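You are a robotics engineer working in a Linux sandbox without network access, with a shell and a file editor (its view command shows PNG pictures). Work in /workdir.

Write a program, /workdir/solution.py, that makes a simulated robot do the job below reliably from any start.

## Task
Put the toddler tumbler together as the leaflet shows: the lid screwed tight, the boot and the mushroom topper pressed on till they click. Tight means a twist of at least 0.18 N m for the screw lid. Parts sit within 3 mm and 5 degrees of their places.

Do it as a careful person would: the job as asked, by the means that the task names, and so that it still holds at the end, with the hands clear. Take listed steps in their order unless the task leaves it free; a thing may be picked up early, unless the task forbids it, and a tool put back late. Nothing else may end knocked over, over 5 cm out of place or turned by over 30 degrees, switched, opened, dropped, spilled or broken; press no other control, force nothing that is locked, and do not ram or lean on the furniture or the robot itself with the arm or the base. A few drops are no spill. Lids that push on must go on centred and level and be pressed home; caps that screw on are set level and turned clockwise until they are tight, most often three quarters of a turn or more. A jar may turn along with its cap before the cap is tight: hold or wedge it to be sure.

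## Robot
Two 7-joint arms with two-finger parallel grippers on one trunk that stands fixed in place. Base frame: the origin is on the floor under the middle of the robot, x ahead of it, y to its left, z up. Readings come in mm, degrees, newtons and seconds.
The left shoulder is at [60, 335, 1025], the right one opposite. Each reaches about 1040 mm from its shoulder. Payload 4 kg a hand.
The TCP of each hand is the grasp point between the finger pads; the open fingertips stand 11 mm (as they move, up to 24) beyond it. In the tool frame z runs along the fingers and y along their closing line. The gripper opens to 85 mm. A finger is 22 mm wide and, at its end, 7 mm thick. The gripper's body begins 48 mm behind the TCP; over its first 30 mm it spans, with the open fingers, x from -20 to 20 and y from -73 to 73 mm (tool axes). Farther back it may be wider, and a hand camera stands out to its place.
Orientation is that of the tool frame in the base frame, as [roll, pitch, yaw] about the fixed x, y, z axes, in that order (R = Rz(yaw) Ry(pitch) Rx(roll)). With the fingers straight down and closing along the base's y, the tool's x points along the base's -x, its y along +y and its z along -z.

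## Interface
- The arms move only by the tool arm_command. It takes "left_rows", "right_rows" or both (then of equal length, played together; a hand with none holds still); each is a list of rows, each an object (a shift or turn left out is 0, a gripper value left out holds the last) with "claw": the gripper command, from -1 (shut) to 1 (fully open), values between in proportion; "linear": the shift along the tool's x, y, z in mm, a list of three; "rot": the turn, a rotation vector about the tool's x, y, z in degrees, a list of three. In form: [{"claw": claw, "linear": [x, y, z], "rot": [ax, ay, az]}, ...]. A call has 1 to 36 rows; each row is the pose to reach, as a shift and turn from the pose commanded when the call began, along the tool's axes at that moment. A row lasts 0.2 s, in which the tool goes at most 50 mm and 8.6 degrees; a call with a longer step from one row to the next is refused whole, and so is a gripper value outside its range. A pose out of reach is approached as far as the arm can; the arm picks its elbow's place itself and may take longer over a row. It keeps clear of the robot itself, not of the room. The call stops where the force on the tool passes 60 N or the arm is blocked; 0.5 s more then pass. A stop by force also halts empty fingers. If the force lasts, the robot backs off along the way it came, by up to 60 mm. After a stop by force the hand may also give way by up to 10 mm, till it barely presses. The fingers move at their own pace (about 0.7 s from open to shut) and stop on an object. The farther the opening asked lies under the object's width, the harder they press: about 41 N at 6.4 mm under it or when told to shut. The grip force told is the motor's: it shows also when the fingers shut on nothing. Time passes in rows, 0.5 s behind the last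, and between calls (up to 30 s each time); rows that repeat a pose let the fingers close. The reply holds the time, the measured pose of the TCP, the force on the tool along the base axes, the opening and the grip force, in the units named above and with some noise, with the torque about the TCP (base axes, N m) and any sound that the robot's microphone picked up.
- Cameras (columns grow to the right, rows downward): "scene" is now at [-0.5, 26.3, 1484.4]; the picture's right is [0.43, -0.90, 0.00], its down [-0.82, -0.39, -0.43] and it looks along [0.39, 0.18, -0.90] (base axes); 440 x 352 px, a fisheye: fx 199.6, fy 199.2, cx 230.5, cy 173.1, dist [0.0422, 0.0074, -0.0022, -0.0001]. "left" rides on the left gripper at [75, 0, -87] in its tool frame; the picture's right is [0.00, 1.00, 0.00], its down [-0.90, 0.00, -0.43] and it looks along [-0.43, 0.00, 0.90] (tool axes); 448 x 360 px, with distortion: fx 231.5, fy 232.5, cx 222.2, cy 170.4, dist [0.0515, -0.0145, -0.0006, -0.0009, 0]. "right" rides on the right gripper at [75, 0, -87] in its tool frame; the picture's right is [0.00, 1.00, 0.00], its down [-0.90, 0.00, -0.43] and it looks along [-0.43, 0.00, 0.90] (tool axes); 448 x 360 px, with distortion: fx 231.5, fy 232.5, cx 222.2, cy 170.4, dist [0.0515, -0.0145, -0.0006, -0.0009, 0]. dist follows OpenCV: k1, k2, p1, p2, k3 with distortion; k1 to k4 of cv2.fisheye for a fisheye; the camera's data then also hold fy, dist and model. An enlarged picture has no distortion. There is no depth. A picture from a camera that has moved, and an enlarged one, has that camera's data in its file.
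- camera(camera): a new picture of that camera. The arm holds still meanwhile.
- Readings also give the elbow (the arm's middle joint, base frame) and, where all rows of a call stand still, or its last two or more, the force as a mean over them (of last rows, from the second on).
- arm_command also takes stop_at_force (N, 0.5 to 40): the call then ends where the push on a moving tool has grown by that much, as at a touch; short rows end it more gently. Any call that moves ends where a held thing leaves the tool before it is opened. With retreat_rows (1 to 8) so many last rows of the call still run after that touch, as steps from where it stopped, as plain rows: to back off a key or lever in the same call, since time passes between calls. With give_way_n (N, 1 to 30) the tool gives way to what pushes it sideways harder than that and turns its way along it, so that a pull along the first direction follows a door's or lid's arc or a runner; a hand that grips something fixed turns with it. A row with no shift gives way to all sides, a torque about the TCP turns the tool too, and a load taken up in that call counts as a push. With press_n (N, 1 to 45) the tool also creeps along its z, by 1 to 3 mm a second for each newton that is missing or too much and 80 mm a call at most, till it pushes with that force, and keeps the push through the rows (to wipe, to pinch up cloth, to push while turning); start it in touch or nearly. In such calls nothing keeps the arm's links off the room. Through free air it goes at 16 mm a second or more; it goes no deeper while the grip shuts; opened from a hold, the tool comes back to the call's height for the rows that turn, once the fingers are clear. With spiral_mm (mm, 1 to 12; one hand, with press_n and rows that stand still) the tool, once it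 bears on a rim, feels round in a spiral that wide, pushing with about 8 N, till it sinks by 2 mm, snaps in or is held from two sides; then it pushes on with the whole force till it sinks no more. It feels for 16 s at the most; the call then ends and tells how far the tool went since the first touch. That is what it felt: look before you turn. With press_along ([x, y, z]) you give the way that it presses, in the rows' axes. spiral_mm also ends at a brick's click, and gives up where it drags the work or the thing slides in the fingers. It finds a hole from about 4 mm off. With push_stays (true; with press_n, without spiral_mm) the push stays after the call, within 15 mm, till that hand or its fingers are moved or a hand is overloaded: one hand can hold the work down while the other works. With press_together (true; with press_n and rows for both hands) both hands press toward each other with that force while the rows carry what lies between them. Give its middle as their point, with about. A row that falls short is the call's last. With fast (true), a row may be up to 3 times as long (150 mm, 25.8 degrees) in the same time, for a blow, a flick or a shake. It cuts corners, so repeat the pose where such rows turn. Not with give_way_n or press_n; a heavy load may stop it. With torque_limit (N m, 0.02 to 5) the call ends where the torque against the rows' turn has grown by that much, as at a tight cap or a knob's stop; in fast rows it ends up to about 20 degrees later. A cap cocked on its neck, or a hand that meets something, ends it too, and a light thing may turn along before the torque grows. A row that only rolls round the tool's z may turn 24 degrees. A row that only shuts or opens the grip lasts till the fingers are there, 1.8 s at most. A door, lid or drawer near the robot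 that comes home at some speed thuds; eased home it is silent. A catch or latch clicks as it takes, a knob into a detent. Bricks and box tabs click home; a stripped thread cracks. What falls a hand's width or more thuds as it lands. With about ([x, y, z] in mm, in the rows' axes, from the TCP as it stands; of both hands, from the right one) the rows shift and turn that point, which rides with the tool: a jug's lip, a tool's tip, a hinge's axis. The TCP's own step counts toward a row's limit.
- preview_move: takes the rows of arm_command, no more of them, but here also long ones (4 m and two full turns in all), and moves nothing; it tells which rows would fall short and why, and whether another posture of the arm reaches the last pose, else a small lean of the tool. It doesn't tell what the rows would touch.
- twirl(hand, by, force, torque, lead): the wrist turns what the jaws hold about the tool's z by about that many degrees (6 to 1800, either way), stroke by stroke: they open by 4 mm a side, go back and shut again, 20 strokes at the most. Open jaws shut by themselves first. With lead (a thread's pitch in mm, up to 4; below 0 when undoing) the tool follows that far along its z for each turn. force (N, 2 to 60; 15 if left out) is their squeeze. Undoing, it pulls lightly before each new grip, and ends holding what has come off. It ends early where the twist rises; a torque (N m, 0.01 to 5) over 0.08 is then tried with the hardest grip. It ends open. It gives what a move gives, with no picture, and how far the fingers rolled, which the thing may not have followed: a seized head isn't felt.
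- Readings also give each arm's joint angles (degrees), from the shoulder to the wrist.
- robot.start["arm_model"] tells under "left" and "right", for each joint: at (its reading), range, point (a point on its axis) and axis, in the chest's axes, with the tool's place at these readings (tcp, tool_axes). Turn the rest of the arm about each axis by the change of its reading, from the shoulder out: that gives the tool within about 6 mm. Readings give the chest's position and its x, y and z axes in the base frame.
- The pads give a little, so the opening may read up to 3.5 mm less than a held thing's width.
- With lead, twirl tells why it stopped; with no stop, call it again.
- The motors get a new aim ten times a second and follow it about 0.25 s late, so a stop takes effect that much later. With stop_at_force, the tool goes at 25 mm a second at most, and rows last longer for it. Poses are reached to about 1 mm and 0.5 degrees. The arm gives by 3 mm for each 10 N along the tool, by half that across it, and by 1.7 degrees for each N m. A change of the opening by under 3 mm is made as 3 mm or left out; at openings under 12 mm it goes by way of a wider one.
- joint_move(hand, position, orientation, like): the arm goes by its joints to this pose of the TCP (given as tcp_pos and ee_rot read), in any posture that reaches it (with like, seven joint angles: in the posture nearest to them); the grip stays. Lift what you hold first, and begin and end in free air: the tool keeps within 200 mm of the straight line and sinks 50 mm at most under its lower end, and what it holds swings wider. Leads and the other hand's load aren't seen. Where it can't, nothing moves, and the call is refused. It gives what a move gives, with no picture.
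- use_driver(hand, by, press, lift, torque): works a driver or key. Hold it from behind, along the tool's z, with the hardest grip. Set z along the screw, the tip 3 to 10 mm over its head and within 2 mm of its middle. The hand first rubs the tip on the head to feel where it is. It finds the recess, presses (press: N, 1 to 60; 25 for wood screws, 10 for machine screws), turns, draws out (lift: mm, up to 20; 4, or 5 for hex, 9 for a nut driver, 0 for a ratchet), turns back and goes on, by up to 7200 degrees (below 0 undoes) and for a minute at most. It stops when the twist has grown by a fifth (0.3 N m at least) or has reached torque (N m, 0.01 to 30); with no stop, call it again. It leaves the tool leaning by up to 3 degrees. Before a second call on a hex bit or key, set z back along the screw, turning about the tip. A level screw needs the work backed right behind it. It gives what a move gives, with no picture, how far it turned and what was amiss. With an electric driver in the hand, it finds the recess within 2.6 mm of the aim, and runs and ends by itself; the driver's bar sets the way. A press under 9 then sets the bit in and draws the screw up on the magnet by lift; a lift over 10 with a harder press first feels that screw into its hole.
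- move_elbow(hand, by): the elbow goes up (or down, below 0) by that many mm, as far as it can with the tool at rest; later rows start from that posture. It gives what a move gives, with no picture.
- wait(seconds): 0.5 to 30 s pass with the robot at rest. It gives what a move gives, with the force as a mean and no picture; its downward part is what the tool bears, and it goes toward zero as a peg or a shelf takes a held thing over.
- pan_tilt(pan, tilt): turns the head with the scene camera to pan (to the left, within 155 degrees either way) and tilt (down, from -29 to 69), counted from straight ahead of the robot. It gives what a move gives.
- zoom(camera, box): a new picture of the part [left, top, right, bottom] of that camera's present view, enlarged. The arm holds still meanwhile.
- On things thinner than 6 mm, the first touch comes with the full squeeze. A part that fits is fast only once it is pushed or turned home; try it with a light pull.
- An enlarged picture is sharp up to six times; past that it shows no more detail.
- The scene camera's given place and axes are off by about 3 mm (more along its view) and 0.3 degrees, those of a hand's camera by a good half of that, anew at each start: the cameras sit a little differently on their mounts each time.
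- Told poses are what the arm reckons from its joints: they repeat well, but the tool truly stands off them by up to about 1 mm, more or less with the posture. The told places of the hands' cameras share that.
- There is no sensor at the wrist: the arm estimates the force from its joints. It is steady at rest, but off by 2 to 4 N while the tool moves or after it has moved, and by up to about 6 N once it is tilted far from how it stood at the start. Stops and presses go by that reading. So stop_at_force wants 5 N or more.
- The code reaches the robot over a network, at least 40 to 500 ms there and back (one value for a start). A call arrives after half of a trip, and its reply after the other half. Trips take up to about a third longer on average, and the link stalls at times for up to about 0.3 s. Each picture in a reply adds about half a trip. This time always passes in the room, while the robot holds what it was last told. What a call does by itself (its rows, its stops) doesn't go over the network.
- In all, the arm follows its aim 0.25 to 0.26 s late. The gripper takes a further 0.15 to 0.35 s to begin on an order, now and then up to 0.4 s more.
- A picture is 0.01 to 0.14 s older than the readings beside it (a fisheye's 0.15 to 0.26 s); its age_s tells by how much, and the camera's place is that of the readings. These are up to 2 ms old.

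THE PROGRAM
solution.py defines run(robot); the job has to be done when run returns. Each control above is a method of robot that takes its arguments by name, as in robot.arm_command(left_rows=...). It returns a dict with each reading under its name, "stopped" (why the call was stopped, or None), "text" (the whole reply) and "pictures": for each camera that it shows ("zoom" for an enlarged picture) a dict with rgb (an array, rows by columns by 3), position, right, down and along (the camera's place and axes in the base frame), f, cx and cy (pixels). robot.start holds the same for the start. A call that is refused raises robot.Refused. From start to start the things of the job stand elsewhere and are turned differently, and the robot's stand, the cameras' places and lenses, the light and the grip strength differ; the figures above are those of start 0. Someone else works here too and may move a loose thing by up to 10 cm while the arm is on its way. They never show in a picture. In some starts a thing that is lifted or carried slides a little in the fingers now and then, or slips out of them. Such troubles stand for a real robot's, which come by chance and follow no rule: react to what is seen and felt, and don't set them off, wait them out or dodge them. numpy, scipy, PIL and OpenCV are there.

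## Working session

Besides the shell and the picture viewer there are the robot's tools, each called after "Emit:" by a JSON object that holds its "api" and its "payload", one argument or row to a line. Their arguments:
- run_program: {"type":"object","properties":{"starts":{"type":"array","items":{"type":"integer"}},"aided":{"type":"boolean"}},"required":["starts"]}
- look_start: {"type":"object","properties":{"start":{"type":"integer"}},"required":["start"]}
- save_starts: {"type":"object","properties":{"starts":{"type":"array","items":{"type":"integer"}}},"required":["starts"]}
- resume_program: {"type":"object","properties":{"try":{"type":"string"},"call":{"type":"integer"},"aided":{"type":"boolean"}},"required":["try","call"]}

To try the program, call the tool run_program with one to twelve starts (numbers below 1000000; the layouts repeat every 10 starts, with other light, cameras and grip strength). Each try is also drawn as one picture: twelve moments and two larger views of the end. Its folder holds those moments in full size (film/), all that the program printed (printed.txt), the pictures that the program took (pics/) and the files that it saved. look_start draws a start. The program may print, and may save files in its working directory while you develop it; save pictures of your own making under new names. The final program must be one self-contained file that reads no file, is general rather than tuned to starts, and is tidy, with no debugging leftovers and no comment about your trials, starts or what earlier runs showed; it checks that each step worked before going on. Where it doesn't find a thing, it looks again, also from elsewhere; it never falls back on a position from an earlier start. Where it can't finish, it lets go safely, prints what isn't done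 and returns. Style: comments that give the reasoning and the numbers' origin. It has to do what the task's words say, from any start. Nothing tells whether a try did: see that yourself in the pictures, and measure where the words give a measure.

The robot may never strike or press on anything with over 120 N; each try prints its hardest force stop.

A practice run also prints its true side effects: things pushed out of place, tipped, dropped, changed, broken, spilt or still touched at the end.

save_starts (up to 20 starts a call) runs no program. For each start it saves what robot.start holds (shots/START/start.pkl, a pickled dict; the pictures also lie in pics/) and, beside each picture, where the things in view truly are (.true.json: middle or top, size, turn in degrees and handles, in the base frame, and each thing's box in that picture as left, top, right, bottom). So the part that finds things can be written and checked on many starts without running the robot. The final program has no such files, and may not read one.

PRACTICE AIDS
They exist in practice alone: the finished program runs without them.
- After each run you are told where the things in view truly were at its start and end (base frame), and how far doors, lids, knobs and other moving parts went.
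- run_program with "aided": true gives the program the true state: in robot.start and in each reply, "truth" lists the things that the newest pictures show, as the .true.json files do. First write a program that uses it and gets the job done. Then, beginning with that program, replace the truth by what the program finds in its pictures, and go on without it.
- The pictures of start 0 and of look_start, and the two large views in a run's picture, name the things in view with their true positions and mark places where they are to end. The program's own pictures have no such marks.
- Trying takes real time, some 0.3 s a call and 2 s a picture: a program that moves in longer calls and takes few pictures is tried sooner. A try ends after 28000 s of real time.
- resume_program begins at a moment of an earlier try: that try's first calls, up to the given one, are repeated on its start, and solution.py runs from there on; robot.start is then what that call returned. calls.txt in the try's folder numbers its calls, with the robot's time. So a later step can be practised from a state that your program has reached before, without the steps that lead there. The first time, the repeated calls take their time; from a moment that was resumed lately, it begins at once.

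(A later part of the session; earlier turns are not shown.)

```bash
cd /workdir && ls && cat src/a_base.py
```

```text
e1.py
e2.py
e3.py
e4.py
e5.py
e6.py
e7.py
e8.py
e9.py
geo.py
kin0.py
lay.py
lib0.py
meas.py
mk.sh
mont.py
pics
runs
shape_fit.py
shots
solution.py
src
start0
"""Put the toddler tumbler together: boot, tumbler, handle ring, lid, straw, topper.

The head camera finds the things on the table and the hand cameras measure them closely, by
fitting models of their outlines. A planner picks the hand, grip and posture for each part. Each
part is measured again in the fingers, together with its seat, just before it goes in, and each
step is checked by sight, touch or sound. Units: mm, degrees, N, N m. A pose is a 4 x 4 matrix.
"""
from collections import namedtuple
from itertools import product

import cv2
import numpy as np
from numpy.linalg import inv, norm
from scipy import ndimage
from scipy.sparse.csgraph import dijkstra
from scipy.spatial.transform import Rotation

HANDS = ("left", "right")
OTHER = {"left": "right", "right": "left"}
X, Y, Z = np.eye(3)
TABLE = 740.0  # height of the table top


class Setback(Exception):
    """A step went wrong in a way that a fresh look and another go may mend."""


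# ---------------------------------------------------------------------------------- geometry

def pose(rot=np.eye(3), at=(0, 0, 0)):
    T = np.eye(4)
    T[:3, :3], T[:3, 3] = rot, at
    return T


def shift(x=0.0, y=0.0, z=0.0):
    return pose(at=(x, y, z))


def turn(axis, degrees):
    return pose(Rotation.from_rotvec(np.radians(degrees) * np.asarray(axis)).as_matrix())


def rotvec(T):
    """The rotation vector of a pose, in degrees."""
    return np.degrees(Rotation.from_matrix(T[:3, :3]).as_rotvec())


def apply(T, points):
    return np.asarray(points) @ T[:3, :3].T + T[:3, 3]


def unit(v):
    return v / (norm(v, axis=-1, keepdims=True) + 1e-12)


def angle(u, v):
    return np.degrees(np.arccos(np.clip(unit(u) @ unit(v), -1, 1)))


def heading(v):
    return np.degrees(np.arctan2(v[1], v[0]))


def swing(u, v):
    """The smallest rotation that turns direction u into v."""
    axis = np.cross(u, v)
    return turn(unit(axis) if norm(axis) > 1e-9 else X, angle(u, v))


def between(A, B, step=45.0, turn_step=8.0):
    """Evenly spaced poses on the straight way from A (left out) to B, relative to A."""
    D = inv(A) @ B
    w = rotvec(D)
    n = int(max(1, np.ceil(norm(D[:3, 3]) / step), np.ceil(norm(w) / turn_step)))
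    return [shift(*D[:3, 3] * t) @ turn(w, t) for t in np.arange(1, n + 1) / n]


def circle(radius, z, n=60):
    a = np.arange(n) * 2 * np.pi / n
    return np.stack([radius * np.cos(a), radius * np.sin(a), np.full(n, float(z))], 1)


def lathe(*profile, n=60):
    """Points of a round body with this (radius, height) profile."""
    return np.vstack([circle(r, z, n) for r, z in profile])


def corners(low, high):
    return np.array(list(product(*zip(low, high))), float)


DOWN = turn(Y, 180)  # fingers straight down, hand camera on the robot's side
```

```bash
cd /workdir && cat src/b_shapes.py && cat src/d_plan.py
```

```text
# ------------------------------------------------------------------------------------ shapes
# All sizes were measured in enlarged pictures of the things. A part's frame has z along its
# axis, pointing up in the finished cup, and its origin at its foot (the ring: at its middle).

Solid = namedtuple("Solid", "into half")  # into: to its own frame; half: (r, h) or (x, y, z)


def cylinder(radius, z0, z1, frame=np.eye(4)):
    return Solid(inv(frame @ shift(z=(z0 + z1) / 2)), np.array([radius, (z1 - z0) / 2]))


def block(low, high, frame=np.eye(4)):
    low, high = np.array(low, float), np.array(high, float)
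    return Solid(inv(frame @ shift(*(low + high) / 2)), (high - low) / 2)


def distance(solids, points):
    """Signed distance of points from the nearest of some cylinders and blocks."""
    best = np.full(points.shape[:-1], np.inf)
    for into, half in solids:
        p = np.abs(apply(into, points))
        if len(half) == 2:
            p = np.stack([np.hypot(p[..., 0], p[..., 1]), p[..., 2]], -1)
        p -= half
        best = np.minimum(best, norm(np.maximum(p, 0), axis=-1) + np.minimum(p.max(-1), 0))
    return best


class Shape:
    """A thing's model.

    pieces: convex clouds of points, each with its colour; "any" has a colourless outline, and
            None only hides what is behind it
    rims:   (radius, height) of round edges that show from above
    solids: what it takes up as an obstacle
    lies:   (tilt, turns) for each way to lie on the table; turns tells whether a turn about
            the vertical changes its look
    """

    def __init__(self, pieces, solids=(), rims=(), lies=((0, False),)):
        self.pieces, self.solids, self.rims = pieces, solids, rims
        self.colour = pieces[0][0]
        self.points = np.vstack([points for _, points in pieces])
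        self.middle = (self.points.min(0) + self.points.max(0)) / 2
        self.radius = norm(self.points - self.middle, axis=1).max()
        self.rests = []
        for tilt, turns in lies:
            T = turn(X, tilt) @ shift(*-self.middle)
            self.rests.append((shift(z=TABLE - apply(T, self.points)[:, 2].min()) @ T, turns))
        # As a load it is a skin of points, 12 mm apart at the most along each cylinder.
        self.skin = np.vstack([np.zeros((0, 3))] + [
            apply(inv(into), circle(half[0], z, 12 if half[0] > 10 else 4))
            for into, half in solids if len(half) == 2
            for z in np.linspace(-half[1], half[1], int(half[1] / 6) + 2)])


def handle_ring():
    """A flat ring with two handles of 8 mm rod that run out along x and then hang down."""
    pieces = [("yellow", np.array([[r * np.cos(a), r * np.sin(a), z]
                                   for a in np.radians([k, k + 7.5, k + 15])
                                   for r in (24.8, 31) for z in (-3.6, 3.6)]))
              for k in range(0, 360, 15)]
    solids = [cylinder(31, -3.6, 3.6)]
    bends = np.array([(29, 0, 0), (52.3, 0, -0.5), (59.1, 0, -5.1), (62, 0, -10.3),
                      (66.2, 0, -33.8), (52.2, 0, -66.2)])
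    for side in (1, -1):
        line = bends * (side, 1, 1)
        for a, b in zip(line, line[1:]):
            frame = shift(*a) @ swing(Z, unit(b - a))
            length = norm(b - a)
            pieces.append(("yellow", apply(frame, lathe((4.1, -0.6), (4.1, length + 0.6), n=16))))
            solids.append(cylinder(4.1, 0, length, frame))
    # It lies on its rim and both tips, or on its back.
    return Shape(pieces, solids, lies=((66.8, True), (180, True)))


def leaflet():
    """A board 420 mm wide that leans back on a prop; origin mid-foot, x toward its back."""
    lean = turn(Y, 20)
    return Shape([("white", apply(lean, corners((0, -210, 0), (2, 210, 282))))],
                 [block((-3, -212, 0), (6, 212, 285), lean), block((60, -212, 0), (200, 212, 240))])


SHAPES = {
    "boot": Shape([("purple", lathe((31.8, 0), (32.8, 1.5), (32.8, 27.3), (32.1, 28)))],
                  [cylinder(33, 0, 28)], lies=((0, False), (90, True))),
    "tumbler": Shape([("teal", lathe((27, 0), (29, 2), (29, 112.5), (28, 113.5))),
                      ("any", lathe((23.6, 113.5), (24, 133), (23.3, 136)))],
                     [cylinder(29, 0, 113.5), cylinder(24, 113.5, 136)], [(21.8, 136)],
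                     ((90, True), (0, False), (180, False))),
    "ring": handle_ring(),
    "lid": Shape([("white", lathe((28.5, 0), (28.5, 17), (27.7, 21))),
                  ("any", lathe((9, 24), (8, 34)))],
                 [cylinder(28.5, 0, 22), cylinder(9, 22, 34)], [(27.7, 21), (8, 34), (4.5, 32.6)],
                 ((0, False), (90, True), (146.6, True), (180, False))),
    "straw": Shape([("pink", lathe((4, 0), (4, 158), n=24)), ("any", lathe((4, 158), (4, 188), n=24))],
                   [cylinder(4, 0, 188)], [(3, 188)], ((90, True),)),
    "topper": Shape([("red", lathe((14.5, 12.8), (13.2, 19), (10.4, 23.4), (7.5, 25.5), (3, 27))),
                     ("any", lathe((8.5, 0), (8.5, 12.8), n=32))],
                    [cylinder(14.5, 12.8, 27), cylinder(8.5, 0, 12.8)],
                    lies=((0, False), (65, True), (125, True), (180, False))),
    "holder": Shape([("brown", corners((-30, -30, 0), (30, 30, 46)))],
                    [block((-30, -30, 0), (30, 30, 46))], lies=((0, True),)),
    "stand": Shape([("brown", lathe((36, 0), (36, 8))), ("brown", lathe((29, 8), (29, 78))),
                    ("brown", lathe((24, 78), (24, 89)))],
                   [cylinder(36, 0, 8), cylinder(29, 8, 89)]),
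    "leaflet": leaflet(),
}
PARTS = ("boot", "tumbler", "ring", "lid", "straw", "topper")  # in the leaflet's order

# Height of each part's origin over the table in the finished cup: the boot's floor is 4.5 thick,
# the ring lies on the tumbler's shoulder and the lid on the ring, the straw stands on the
# tumbler's floor and reaches 12 mm into the topper.
SEAT = {"boot": 0.0, "tumbler": 4.5, "ring": 121.7, "lid": 125.3, "straw": 9.0, "topper": 185.0}
LID_LOOSE = 6.0  # the lid rests this much higher on the thread: two turns of 3 mm
PITCH = 3.0
STRAW_IN_HOLDER = 6.0  # the floor of the holder's bore


def fingertip(opening):
    """How far the tips reach beyond the TCP: they swing on 57.5 mm links, 11 mm when open."""
    return np.sqrt(57.5 ** 2 - (opening / 2 - 5.6) ** 2) - 33.0


def hand_balls(opening):
    """Balls (x, y, z, radius) in the tool frame that fill the hand; the first 24 are the pads."""
    y, z = opening / 2, fingertip(opening)
    pad = [(x, y + 3.5, z - back, 3.5) for x in (-7, 0, 7) for back in (3.5, 12, 22, 33)]
    links = [(0, y + 7.5, z - 14, 7), (0, y + 7.5, z - 26, 7), (0, 18, -66, 22), (0, 30, -85, 22),
             (56, 28, -147, 25)]
    for s in (1, -1):
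        links += [(5 * s, y + 10, z - 44, 10), (5 * s, y + 24, z - 50, 10),
                  (11 * s, 0.7 * y + 9, 0.7 * z - 54, 9), (4 * s, y / 2 + 43, z / 2 - 64, 11),
                  (4 * s, 60, -78, 12)]
    # The gripper's base, the wrist, a box on one side and the camera on the other.
    body = [(0, 0, -118, 42), (0, 0, -160, 40), (0, 0, -200, 40), (0, 0, -245, 45),
            (-40, 0, -88, 19), (-40, 0, -104, 19), (80, 0, -94, 21), (55, 0, -110, 12)]
    mirror = np.array([1, -1, 1, 1])
    return np.vstack([pad, pad * mirror, links, links * mirror, body])


def pads(opening):
    """The finger pads as a shape in the tool frame: 22 mm wide, the corners rounded by 5 mm."""
    z, pieces = fingertip(opening), []
    arc = [(6 + 5 * np.sin(a), z - 5 + 5 * np.cos(a)) for a in np.radians(range(0, 91, 15))]
    for side in (1, -1):
        y = side * opening / 2
        pieces.append(("dark", np.array([(s * x, y + side * t, h) for x, h in arc + [(11, z - 37)]
                                         for s in (1, -1) for t in (0, 6.3)])))
        pieces.append(("dark", corners((-8, y + side * 6, z - 60), (8, y + side * 14, z - 7))))
    return Shape(pieces)


# ---------------------------------------------------------------------------------- planning

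class Kinematics:
    """One arm's chain, from the robot's own model of it. Works on many postures at once."""

    def __init__(self, model, chest):
        self.at, self.range = np.array(model["at"]), np.array(model["range"])
        self.points = apply(chest, model["point"])
        self.axes = unit(np.array(model["axis"]) @ chest[:3, :3].T)
        tool = Rotation.from_matrix(np.array(model["tool_axes"]).T).as_matrix()
        self.tool = chest @ pose(tool, model["tcp"])
        # With all joints at zero the arm points straight up, and its axes alternate z and y.
        points, axes, tool = (a[0] for a in self.forward(np.zeros(7)))
        self.sign, self.zero_tool = np.sign(axes.sum(1)), tool[:3, :3]
        self.shoulder = np.array([*points[0, :2], points[1, 2]])
        self.upper, self.fore, self.hand = np.diff([*points[1::2, 2], tool[2, 3]])

    def forward(self, q):
        """The joints' points and axes, and the tool's pose."""
        a = np.radians(np.atleast_2d(q) - self.at)[..., None, None]
        T = np.tile(np.eye(4), (len(a), 1, 1))
        points, axes = np.empty((2, len(a), 7, 3))
        for j, (point, axis) in enumerate(zip(self.points, self.axes)):
            R, K = T[:, :3, :3], np.cross(np.eye(3), axis)
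            points[:, j], axes[:, j] = R @ point + T[:, :3, 3], R @ axis
            R[:] = R @ (np.eye(3) + np.sin(a[:, j]) * K + (1 - np.cos(a[:, j])) * (K @ K))
            T[:, :3, 3] = points[:, j] - R @ point
        return points, axes, T @ self.tool

    def follow(self, q, T, rounds=2):
        """Go to tool pose T by the least joint motion, as arm_command does; also the miss."""
        for _ in range(rounds):
            points, axes, now = self.forward(q)
            # Turns count as arcs of 300 mm, about the hand's length.
            J = np.concatenate([np.cross(axes, now[:, None, :3, 3] - points), 300 * axes], 2)
            twist = np.cross(now[:, :3, :3], T[..., :3, :3], axis=-2).sum(-1) / 2
            miss = np.hstack([T[..., :3, 3] - now[:, :3, 3], 300 * twist])
            gain = J.transpose(0, 2, 1) @ J + 10.0 ** 2 * np.eye(6)  # damped near full stretch
            q = q + np.degrees(J @ np.linalg.solve(gain, miss[..., None]))[..., 0]
        return q, norm(miss, axis=1)

    def inverse(self, T):
        """Postures for a tool pose, with the elbow up to 75 degrees to either side of the top."""
        wrist = T[:3, 3] - T[:3, 2] * self.hand - self.shoulder
        cos = (wrist @ wrist - self.upper ** 2 - self.fore ** 2) / (2 * self.upper * self.fore)
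        if abs(cos) >= 1:
            return np.zeros((0, 7))
        bend, along = np.arccos(cos), unit(wrist)
        top = unit(Z - along * along[2])
        side = np.radians(np.arange(-75, 76, 15))[:, None]
        out = np.cos(side) * top + np.sin(side) * np.cross(along, top)
        a = np.arctan2(self.fore * np.sin(bend), self.upper + self.fore * cos)
        x, z = np.sin(a) * along - np.cos(a) * out, np.cos(a) * along + np.sin(a) * out
        upper = np.stack([x, np.cross(z, x), z], 2)
        fore = upper @ turn(Y, np.degrees(bend))[:3, :3]
        hand = fore.transpose(0, 2, 1) @ T[:3, :3] @ self.zero_tool.T

        def zyz(M, s):
            return np.stack([np.arctan2(s * M[:, 1, 2], s * M[:, 0, 2]),
                             s * np.arccos(np.clip(M[:, 2, 2], -1, 1)),
                             np.arctan2(s * M[:, 2, 1], -s * M[:, 2, 0])], 1)

        q = np.vstack([np.hstack([zyz(upper, s), np.full_like(side, bend), zyz(hand, w)])
                       for s in (1, -1) for w in (1, -1)])
        q = np.degrees(q) * self.sign
        return q[self.margin(q) > 0]  # good to a few degrees: the links' offsets are left out

    def margin(self, q):
        return np.minimum(q - self.range[:, 0], self.range[:, 1] - q).min(-1)

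    @staticmethod
    def link_balls(points):
        """Centres of balls of LINK radius from the middle of the upper arm to the wrist."""
        shoulder, elbow, wrist = (points[:, j, None] for j in (1, 3, 5))
        t = np.linspace(0, 1, 6)[:, None]
        return np.hstack([elbow + (shoulder - elbow) * t[1:] * 0.7, elbow + (wrist - elbow) * t])


LINK = 56.0  # the links are 92 mm thick and slightly cranked
# Keep-outs: both tables, what stands on the neighbouring one, the walls behind and on the right,
# and the robot's own shoulder plate and mast.
ROOM = [block((470, -720, 0), (1300, 2000, TABLE)), block((520, 640, 0), (1300, 2000, 830)),
        block((1180, -2000, 0), (2000, 2000, 2500)), block((-2000, -2000, 0), (2000, -850, 2500)),
        block((-120, -430, 820), (140, 430, 900)), cylinder(90, 0, 1600)]

# Ways through a run of tool poses: the postures at its start and its end, and their costs.
Ways = namedtuple("Ways", "first last cost")


class World:
    """Where everything is, and the questions of reach and room that follow from that."""

    def __init__(self, start):
        chest = pose(np.array(start["chest axes"]).T, start["chest position"])
        self.arms = {h: Kinematics(start["arm_model"][h], chest) for h in HANDS}
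        self.things = {}  # name: pose, for all that is not in a hand
        self.loads = {}  # hand: (name, pose in the tool frame)
        self.joints, self.opening = {}, {}
        self.edges = (490.0, -600.0, 560.0)  # the table's front, right and left, till measured
        self.random = np.random.default_rng(0)

    def body(self, hand, opening=None, load=None):
        """Balls in the tool frame for a hand and what it holds."""
        balls = hand_balls(self.opening[hand] if opening is None else opening)
        load = load or self.loads.get(hand)
        if load:
            skin = apply(load[1], SHAPES[load[0]].skin)
            balls = np.vstack([balls, np.column_stack([skin, np.zeros(len(skin))])])
        return balls

    def arm_balls(self, hand):
        points, _, tool = self.arms[hand].forward(self.joints[hand])
        links, balls = Kinematics.link_balls(points)[0], self.body(hand)
        return (np.vstack([links, apply(tool[0], balls[:, :3])]),
                np.concatenate([np.full(len(links), LINK), balls[:, 3]]))

    def room_at(self, points, radii=0.0, skip=(), beside=None):
        """Room left round balls, up to 60 mm; beside names an arm that counts as an obstacle."""
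        radii = np.broadcast_to(radii, points.shape[:-1])
        room = np.minimum(distance(ROOM, points) - radii, 60.0)
        for name, T in self.things.items():
            shape = SHAPES[name]
            near = norm(points - apply(T, shape.middle), axis=-1) - radii < shape.radius + 100
            if name not in skip and near.any():
                gap = distance(shape.solids, apply(inv(T), points[near])) - radii[near]
                room[near] = np.minimum(room[near], gap)
        if beside:
            centres, sizes = self.arm_balls(beside)
            near = ((points > centres.min(0) - 180) & (points < centres.max(0) + 180)).all(-1)
            gap = (norm(points[near][:, None] - centres, axis=2) - sizes).min(1) - radii[near]
            room[near] = np.minimum(room[near], gap - 10)  # the other arm's model is coarse too
        return room

    def hand_room(self, poses, balls, skip=(), beside=None):
        """The least room round a hand's balls at each of some tool poses."""
        poses = np.array(poses)
        points = balls[:, :3] @ poses[:, :3, :3].transpose(0, 2, 1) + poses[:, None, :3, 3]
        return self.room_at(points, balls[:, 3], skip, beside).min(1)

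    def ways(self, hand, poses, beside=None, start=None):
        """The postures from which the arm gets through a run of tool poses in straight lines."""
        arm = self.arms[hand]
        q = arm.inverse(poses[0]) if start is None else np.atleast_2d(start)
        run = [poses[0]] + [A @ D for A, B in zip(poses, poses[1:]) for D in between(A, B, 60, 15)]
        first, margin = None, np.full(len(q), 180.0)
        for T in run:
            if not len(q):
                return None
            q, miss = arm.follow(q, T, 3)
            first = q if first is None else first
            margin = np.minimum(margin, arm.margin(q))
            keep = (miss < 3) & (margin > 7)  # the robot's own posture may differ by a few degrees
            q, first, margin = q[keep], first[keep], margin[keep]
        points = np.stack([arm.forward(ends)[0] for ends in (first, q)], 1)
        links = Kinematics.link_balls(points.reshape(-1, 7, 3))
        room = self.room_at(links, LINK, (), beside).min(1).reshape(-1, 2).min(1)
        # Liked: joints far from their ends, links far from things, the elbow high.
        cost = ((np.maximum(28 - margin, 0) / 14) ** 2 + np.maximum(50 - room, 0) / 30
                + np.maximum(1350 - points[:, 0, 3, 2], 0) / 250)
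        keep = room > 15
        return Ways(first[keep], q[keep], cost[keep]) if keep.any() else None

    def posture_room(self, hand, q):
        """Room round the whole arm and its load; the load also has to stay over the table."""
        points, _, tools = self.arms[hand].forward(q)
        room = np.minimum(
            self.room_at(Kinematics.link_balls(points), LINK, (), OTHER[hand]).min(1),
            self.hand_room(tools, self.body(hand), (), OTHER[hand]))
        if hand in self.loads:
            name, held = self.loads[hand]
            x, y, _ = (tools @ held @ np.append(SHAPES[name].middle, 1))[:, :3].T
            front, right, left = self.edges
            room = np.minimum.reduce([room, x - front, y - right, left - y])
        return room

    def route(self, hand, goal):
        """Postures that lead to a goal by straight joint moves: a lazily checked road map."""
        arm, start = self.arms[hand], self.joints[hand]
        ends = np.array([start, goal])
        end_room = np.minimum(self.posture_room(hand, ends), 25) - 3

        def free(a, b):
            # 25 mm of room on the way, or little less than the start and the goal have.
            q = np.linspace(a, b, int(np.abs(b - a).max() / 2) + 3)
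            away = np.abs(q[:, None] - ends).max(2)
            return (self.posture_room(hand, q) > np.minimum((end_room + away).min(1), 25)).all()

        if free(start, goal):
            return [goal]
        for spread in (20, 45, 70):
            # Postures along the direct way: some scattered, some with the tool raised.
            line = start + np.clip(self.random.uniform(-0.3, 1.3, (400, 1)), 0, 1) * (goal - start)
            line[:300] += self.random.normal(0, spread, (300, 7)) * self.random.random((300, 1))
            raised = arm.forward(line[250:])[2]
            raised[:, :3, 3] += self.random.uniform((-100, -60, 20), (40, 60, 200), (150, 3))
            line[250:] = arm.follow(line[250:], raised, 3)[0]
            line = line[arm.margin(line) > 5]
            nodes = np.vstack([ends, line[self.posture_room(hand, line) > 28]])
            at = arm.forward(nodes)[2][:, :3, 3]
            # Each leg costs a stop. A load is kept low, so that it can't fall far.
            toll = 20 + (np.maximum(at[:, 2] - at[:2, 2].max(), 0) / 2 if hand in self.loads else 0)
            length = norm(nodes[:, None] - nodes, axis=2) + norm(at[:, None] - at, axis=2) / 8 + toll
            checked = set()
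            for _ in range(250):
                total, before = dijkstra(length, indices=0, return_predecessors=True)
                if np.isinf(total[1]):
                    break
                path = [1]
                while path[0]:
                    path.insert(0, before[path[0]])
                for leg in zip(path, path[1:]):
                    if leg not in checked and not free(*nodes[list(leg)]):
                        length[leg] = length[leg[::-1]] = np.inf
                        break
                    checked.add(leg)
                else:
                    return list(nodes[path[1:]])
        raise Setback(f"no free way for the {hand} arm")
```

```bash
cd /workdir && cat lib0.py geo.py mont.py lay.py mk.sh; ls runs; ls runs/006_start5 runs/006_start5/pics | head -80
```

```text
import numpy as np, cv2, json, pickle, time
from scipy.spatial.transform import Rotation as Rot
np.set_printoptions(precision=1,suppress=True,linewidth=160)
def rpy(a): return Rot.from_euler('xyz',a,degrees=True).as_matrix()
def torpy(R): return Rot.from_matrix(R).as_euler('xyz',degrees=True)
def rv(v): return Rot.from_rotvec(np.array(v,float),degrees=True).as_matrix()
def torv(R): return Rot.from_matrix(R).as_rotvec(degrees=True)
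def Rz(a): return rv([0,0,a])
def Ry(a): return rv([0,a,0])
def Rx(a): return rv([a,0,0])
DOWN=np.diag([-1.,1,-1])
CAM=np.array([75.,0,-87]); CAMDIR=np.array([-0.4319,0,0.9019])
class Bot:
    def __init__(s,robot):
        s.r=robot; s.last=robot.start; s.truth={}; s.upd(robot.start)
    def upd(s,r):
        if 'left_tcp_pos' in r: s.last=r
        t=r.get('truth')
        if t:
            if isinstance(t,dict): t=t.get('things',[])
            for x in t: s.truth[x['name']]=x
        return r
    def pose(s,h): return np.array(s.last[h+'_tcp_pos'],float),rpy(s.last[h+'_ee_rot'])
    def force(s,h): return np.array(s.last[h+'_contact_force'])
    def show(s,h,tag=''):
        l=s.last
        print(tag,'t',l['time_s'],h,l[h+'_tcp_pos'],l[h+'_ee_rot'],'F',l[h+'_contact_force'],'T',l[h+'_ft_torque'],'op',l[h+'_opening'],l[h+'_grip_force'],'J',l[h+'_joint angles'],'stop',(l['stopped'] or '')[:70])
        ex=[x for x in l['text'].split('\n') if not x.startswith(('left joints','right joints','stopped in','left_','right_','time_s','chest','head pan'))]
        if ex: print('    >>',ex)
    def rows(s,h,p,R,step=45,rstep=8,claw=None,n=None):
        p0,R0=s.pose(h)
        d=R0.T@(np.array(p,float)-p0); w=torv(R0.T@R)
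        if n is None: n=int(max(1,np.ceil(np.linalg.norm(d)/step),np.ceil(np.linalg.norm(w)/rstep)))
        out=[]
        for i in range(1,n+1):
            row={'linear':(d*i/n).tolist(),'rot':(w*i/n).tolist()}
            if claw is not None: row['claw']=claw
            out.append(row)
        return out
    def cmd(s,h,rows,**kw):
        return s.upd(s.r.arm_command(**{h+'_rows':rows},**kw))
    def move(s,h,p,R=None,step=45,rstep=8,claw=None,**kw):
        if R is None: R=s.pose(h)[1]
        while True:
            rows=s.rows(h,p,R,step,rstep,claw)
            r=s.cmd(h,rows[:36],**kw)
            if len(rows)<=36 or r['stopped']: return r
    def grip(s,h,mm):
        return s.cmd(h,[{'claw':float(np.clip(mm/42.5-1,-1,1))}])
    def jm(s,h,p,R,like=None):
        kw={} if like is None else {'like':list(map(float,like))}
        return s.upd(s.r.joint_move(hand=h,position=list(map(float,p)),orientation=torpy(R).tolist(),**kw))
    def cam(s,c):
        r=s.upd(s.r.camera(camera=c)); return r['pictures'][c]
    def zoom(s,c,box):
        r=s.upd(s.r.zoom(camera=c,box=[int(b) for b in box])); return r['pictures']['zoom']
    def lookat(s,h,target,dist,R):
        c=np.array(target,float)-R@CAMDIR*dist
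        return s.move(h,c-R@CAM,R)
def project(pic,P):
    P=np.atleast_2d(P)-pic['position']
    X=np.stack([P@pic['right'],P@pic['down'],P@pic['along']],1)
    K=np.array([[pic['f'],0,pic['cx']],[0,pic.get('fy',pic['f']),pic['cy']],[0,0,1.]])
    if pic.get('model')=='fisheye':
        return cv2.fisheye.projectPoints(X[None],np.zeros(3),np.zeros(3),K,np.array(pic['dist'],float))[0][0]
    return cv2.projectPoints(X,np.zeros(3),np.zeros(3),K,np.array(pic.get('dist',[0,0,0,0,0]),float))[0][:,0]
def zoomat(b,c,pic,P,half):
    u,v=project(pic,P)[0]
    H,W=pic['rgb'].shape[:2]
    u=np.clip(u,half,W-half); v=np.clip(v,half,H-half)
    return b.zoom(c,[u-half,v-half,u+half,v+half])
class Kin:
    def __init__(self, model, chest):
        self.at=np.array(model['at'],float); self.range=np.array(model['range'],float)
        self.points=np.array(model['point'],float)+chest
        a=np.array(model['axis'],float); self.axes=a/np.linalg.norm(a,axis=1,keepdims=True)
        self.tcp=np.array(model['tcp'],float)+chest
        self.tool=Rot.from_matrix(np.array(model['tool_axes'],float).T).as_matrix()
        pts,axes,p,R=self.forward(np.zeros((1,7)))
        self.sign=np.sign(axes[0].sum(1)); self.zero_tool=R[0]
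        self.shoulder=pts[0,1]*[0,0,1]+pts[0,0]*[1,1,0]
        self.upper,self.fore,self.hand=np.diff([pts[0,1,2],pts[0,3,2],pts[0,5,2],p[0,2]])
    def forward(self,q):
        q=np.atleast_2d(q); n=len(q)
        R=np.tile(np.eye(3),(n,1,1)); t=np.zeros((n,3)); pts=np.empty((n,7,3)); axes=np.empty((n,7,3))
        for j in range(7):
            pts[:,j]=R@self.points[j]+t; axes[:,j]=R@self.axes[j]
            R=R@Rot.from_rotvec(np.radians(q[:,j:j+1]-self.at[j])*self.axes[j]).as_matrix()
            t=pts[:,j]-R@self.points[j]
        return pts,axes,R@self.tcp+t,R@self.tool
    def step(self,q,p,R,damp=15.):
        pts,axes,p0,R0=self.forward(q)
        J=np.concatenate([np.cross(axes,p0[:,None]-pts),axes*300],2)
        e=np.concatenate([p-p0,Rot.from_matrix(R@R0.transpose(0,2,1)).as_rotvec()*300],1)
        y=np.linalg.solve(J.transpose(0,2,1)@J+damp**2*np.eye(6),e[...,None])
        return q+np.degrees(J@y)[...,0],np.linalg.norm(e,axis=1)
    def inverse(self,p,R,swivels):
        w=p-R[:,2]*self.hand-self.shoulder; d=np.linalg.norm(w)
        c=(d*d-self.upper**2-self.fore**2)/(2*self.upper*self.fore)
        if abs(c)>=1: return np.zeros((0,7))
        q4=np.arccos(c); u=w/d
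        up=np.array([0,0,1.])-u*u[2]; up/=np.linalg.norm(up)
        s=np.radians(swivels)[:,None]; out=np.cos(s)*up+np.sin(s)*np.cross(u,up)
        a=np.arctan2(self.fore*np.sin(q4),self.upper+self.fore*c)
        z=np.cos(a)*u+np.sin(a)*out; x=np.sin(a)*u-np.cos(a)*out
        U=np.stack([x,np.cross(z,x),z],2)
        Wr=(U@Ry(np.degrees(q4))).transpose(0,2,1)@R@self.zero_tool.T
        def zyz(M,f):
            return np.stack([np.arctan2(f*M[:,1,2],f*M[:,0,2]),f*np.arccos(np.clip(M[:,2,2],-1,1)),np.arctan2(f*M[:,2,1],-f*M[:,2,0])],1)
        q=np.vstack([np.hstack([zyz(U,f),np.full((len(U),1),q4),zyz(Wr,g)]) for f in (1,-1) for g in (1,-1)])
        q=np.degrees(q)*self.sign
        for _ in range(3): q,e=self.step(q,p,R)
        return q[(e<3)&(self.margin(q)>0)]
    def margin(self,q): return np.minimum(q-self.range[:,0],self.range[:,1]-q).min(-1)
def goto(b,h,p,R,margin=12):
    if not hasattr(b,'K'): b.K={k:Kin((b.r.start.get('arm_model') or pickle.load(open('/workdir/shots/5/start.pkl','rb'))['arm_model'])[k],np.array(b.r.start['chest position'])) for k in ('left','right')}
    k=b.K[h]; q=k.inverse(np.array(p,float),R,np.arange(-70,71,5.))
    q=q[k.margin(q)>margin]
    if not len(q): print('no ik',p); return None
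    el=k.forward(q)[0][:,3]
    c=np.linalg.norm(q-b.last[h+'_joint angles'],axis=1)-el[:,2]*.5-np.minimum(k.margin(q),30)*3
    q=q[c.argmin()]
    try: r=b.jm(h,p,R,q)
    except b.r.Refused as e: print('refused',e); return None
    print('   planned',q); return r
def view(b,h,target,dist,az,el,flip=False):
    """camera looks toward azimuth az, el degrees below level"""
    R=Rz(az)@Ry(el-64.4)@DOWN
    if flip: R=Rz(az)@Ry(el-115.6)@DOWN@Rz(180)
    c=np.array(target,float)-R@CAMDIR*dist
    return goto(b,h,c-R@CAM,R)
def toolR(z,x):
    z=np.array(z,float); z/=np.linalg.norm(z); x=np.array(x,float); x-=z*(x@z); x/=np.linalg.norm(x)
    return np.stack([x,np.cross(z,x),z],1)
def hv(az,el=0): 
    a,e=np.radians([az,el]); return np.array([np.cos(a)*np.cos(e),np.sin(a)*np.cos(e),np.sin(e)])
def tr(b,*names):
    b.upd(b.r.camera(camera='scene'))
    for n in names:
        t=b.truth.get(n); print('   TRUE',n,t and {k:v for k,v in t.items() if k not in('name','size')})
def zat(b,c,P,half):
    pic=b.cam(c); return zoomat(b,c,pic,P,half)
def szoom(b,P,half):
    if not hasattr(b,'sp'): b.sp=b.cam('scene')
    return zoomat(b,'scene',b.sp,P,half)
import numpy as np,cv2,json,pickle
from lib0 import *
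def loadpic(path):
    path=path[:-4] if path.endswith('.png') else path
    d=json.load(open(path+'.json'))
    for k in ('position','right','down','along','dist'):
        if k in d: d[k]=np.array(d[k],float)
    d['rgb']=cv2.imread(path+'.png')[:,:,::-1].copy()
    return d
def rays(pic,uv):
    uv=np.array(uv,float).reshape(-1,1,2)
    K=np.array([[pic['f'],0,pic['cx']],[0,pic.get('fy',pic['f']),pic['cy']],[0,0,1.]])
    if pic.get('model')=='fisheye': n=cv2.fisheye.undistortPoints(uv,K,np.array(pic['dist'],float))[:,0]
    else: n=cv2.undistortPoints(uv,K,np.array(pic.get('dist',[0,0,0,0,0]),float))[:,0]
    d=n[:,:1]*pic['right']+n[:,1:]*pic['down']+pic['along']
    return d/np.linalg.norm(d,axis=1,keepdims=True)
def onplane(pic,uv,z):
    d=rays(pic,uv); return pic['position']+d*((z-pic['position'][2])/d[:,2])[:,None]
def ortho(pic,z=740,x0=400,x1=1250,y0=-900,y1=800,res=2):
    X,Y=np.meshgrid(np.arange(x1,x0,-res),np.arange(y1,y0,-res),indexing='ij')
    P=np.stack([X,Y,np.full(X.shape,z)],-1).reshape(-1,3).astype(float)
    uv=project(pic,P).reshape(X.shape+(2,)).astype(np.float32)
    return cv2.remap(pic['rgb'],uv[...,0],uv[...,1],cv2.INTER_LINEAR)
import sys,cv2,numpy as np
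out=sys.argv[1]; cols=int(sys.argv[2]); fs=sys.argv[3:]
ims=[cv2.imread(f) for f in fs]
H=max(i.shape[0] for i in ims); W=max(i.shape[1] for i in ims)
rows=(len(ims)+cols-1)//cols
M=np.zeros((rows*H,cols*W,3),np.uint8)
for k,(i,f) in enumerate(zip(ims,fs)):
    r,c=divmod(k,cols); M[r*H:r*H+i.shape[0],c*W:c*W+i.shape[1]]=i
    cv2.putText(M,f.split('/')[-1][:-4],(c*W+3,r*H+14),0,0.45,(0,0,255),1)
cv2.imwrite(out,M)
import json,pickle
for s in range(20):
    T={}
    for c in ['scene','left','right']:
        for t in json.load(open(f'shots/{s}/pics/000_{c}.true.json'))['things']: T[t['name']]=t
    st=pickle.load(open(f'shots/{s}/start.pkl','rb'))
    print(s,st['left_tcp_pos'],st['left_ee_rot'],st['right_tcp_pos'],st['right_ee_rot'],st['head pan, tilt'], st['chest position'])
    for n in sorted(T):
        t=T[n]; print('   ',n.ljust(18),t['centre'],t['size'],t['yaw'],t['tilt'],t['foot_top_z'],{k:v for k,v in t.items() if k not in('name','centre','size','yaw','tilt','foot_top_z','box')})
#!/bin/bash
cat lib0.py $1 > solution.py
002_start1
003_start1
004_start1
005_start4
006_start5
007_start5
008_start5
009_start5
010_start5
011_start5
012_start5
runs/006_start5:
calls.txt
film
film.png
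pics
printed.txt
solution.py

runs/006_start5/pics:
000_left.json
000_left.png
000_right.json
000_right.png
000_scene.json
000_scene.png
004_zoom.json
004_zoom.png
007_zoom.json
007_zoom.png
008_zoom.json
008_zoom.png
010_zoom.json
010_zoom.png
012_zoom.json
012_zoom.png
014_zoom.json
014_zoom.png
015_zoom.json
015_zoom.png
019_zoom.json
019_zoom.png
021_zoom.json
021_zoom.png
023_zoom.json
023_zoom.png
025_zoom.json
025_zoom.png
027_zoom.json
027_zoom.png
029_left.json
029_left.png
032_zoom.json
032_zoom.png
035_zoom.json
035_zoom.png
037_zoom.json
037_zoom.png
041_zoom.json
041_zoom.png
044_zoom.json
044_zoom.png
047_zoom.json
047_zoom.png
050_zoom.json
050_zoom.png
053_zoom.json
053_zoom.png
056_zoom.json
056_zoom.png
059_right.json
059_right.png
061_right.json
061_right.png
062_zoom.json
062_zoom.png
063_zoom.json
063_zoom.png
066_right.json
066_right.png
067_zoom.json
067_zoom.png
068_zoom.json
068_zoom.png
```

```bash
cd /workdir && python3 mont.py /tmp/m1.png 4 runs/004_start1/pics/0{13,17,20,24,27,31,34,38,43,46,53,57}_zoom.png && ls runs/005_start4/pics runs/007_start5/pics runs/008_start5/pics runs/009_start5/pics runs/011_start5/pics runs/012_start5/pics | grep -v json
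```

```text
runs/005_start4/pics:
000_left.png
000_right.png
000_scene.png
008_right.png
009_zoom.png
012_right.png
013_zoom.png
015_zoom.png
016_left.png
018_zoom.png
019_left.png
021_zoom.png
022_left.png
025_zoom.png
026_left.png
028_zoom.png
029_left.png
035_scene.png
036_zoom.png
037_zoom.png
038_zoom.png
040_scene.png

runs/007_start5/pics:
000_left.png
000_right.png
000_scene.png
005_scene.png
006_zoom.png
008_zoom.png
015_zoom.png
020_zoom.png
023_right.png
024_zoom.png
025_scene.png
028_right.png
029_zoom.png
030_scene.png
034_right.png
035_zoom.png
036_scene.png
041_right.png
042_zoom.png
043_scene.png
049_right.png
050_zoom.png
051_scene.png
055_right.png
056_zoom.png
057_scene.png

runs/008_start5/pics:
060_scene.png
068_zoom.png
072_zoom.png
074_zoom.png
075_scene.png
078_zoom.png
081_right.png
082_zoom.png
083_scene.png
085_right.png
086_zoom.png
087_scene.png
090_right.png
091_zoom.png
092_scene.png

runs/009_start5/pics:
094_scene.png
106_zoom.png
108_scene.png
115_zoom.png
116_zoom.png
117_scene.png
119_zoom.png
120_scene.png
123_scene.png
126_scene.png
127_zoom.png
130_scene.png
131_zoom.png
134_scene.png
135_zoom.png

runs/011_start5/pics:
139_zoom.png
144_zoom.png
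147_zoom.png
148_scene.png
150_scene.png
153_zoom.png
154_scene.png
155_zoom.png
157_scene.png
158_zoom.png
160_scene.png
161_zoom.png
164_scene.png
165_zoom.png

runs/012_start5/pics:
168_zoom.png
177_zoom.png
180_zoom.png
181_scene.png
184_zoom.png
185_scene.png
187_right.png
188_zoom.png
190_scene.png
191_right.png
192_zoom.png
194_scene.png
196_scene.png
198_scene.png
199_right.png
200_zoom.png
204_right.png
205_zoom.png
206_scene.png
```

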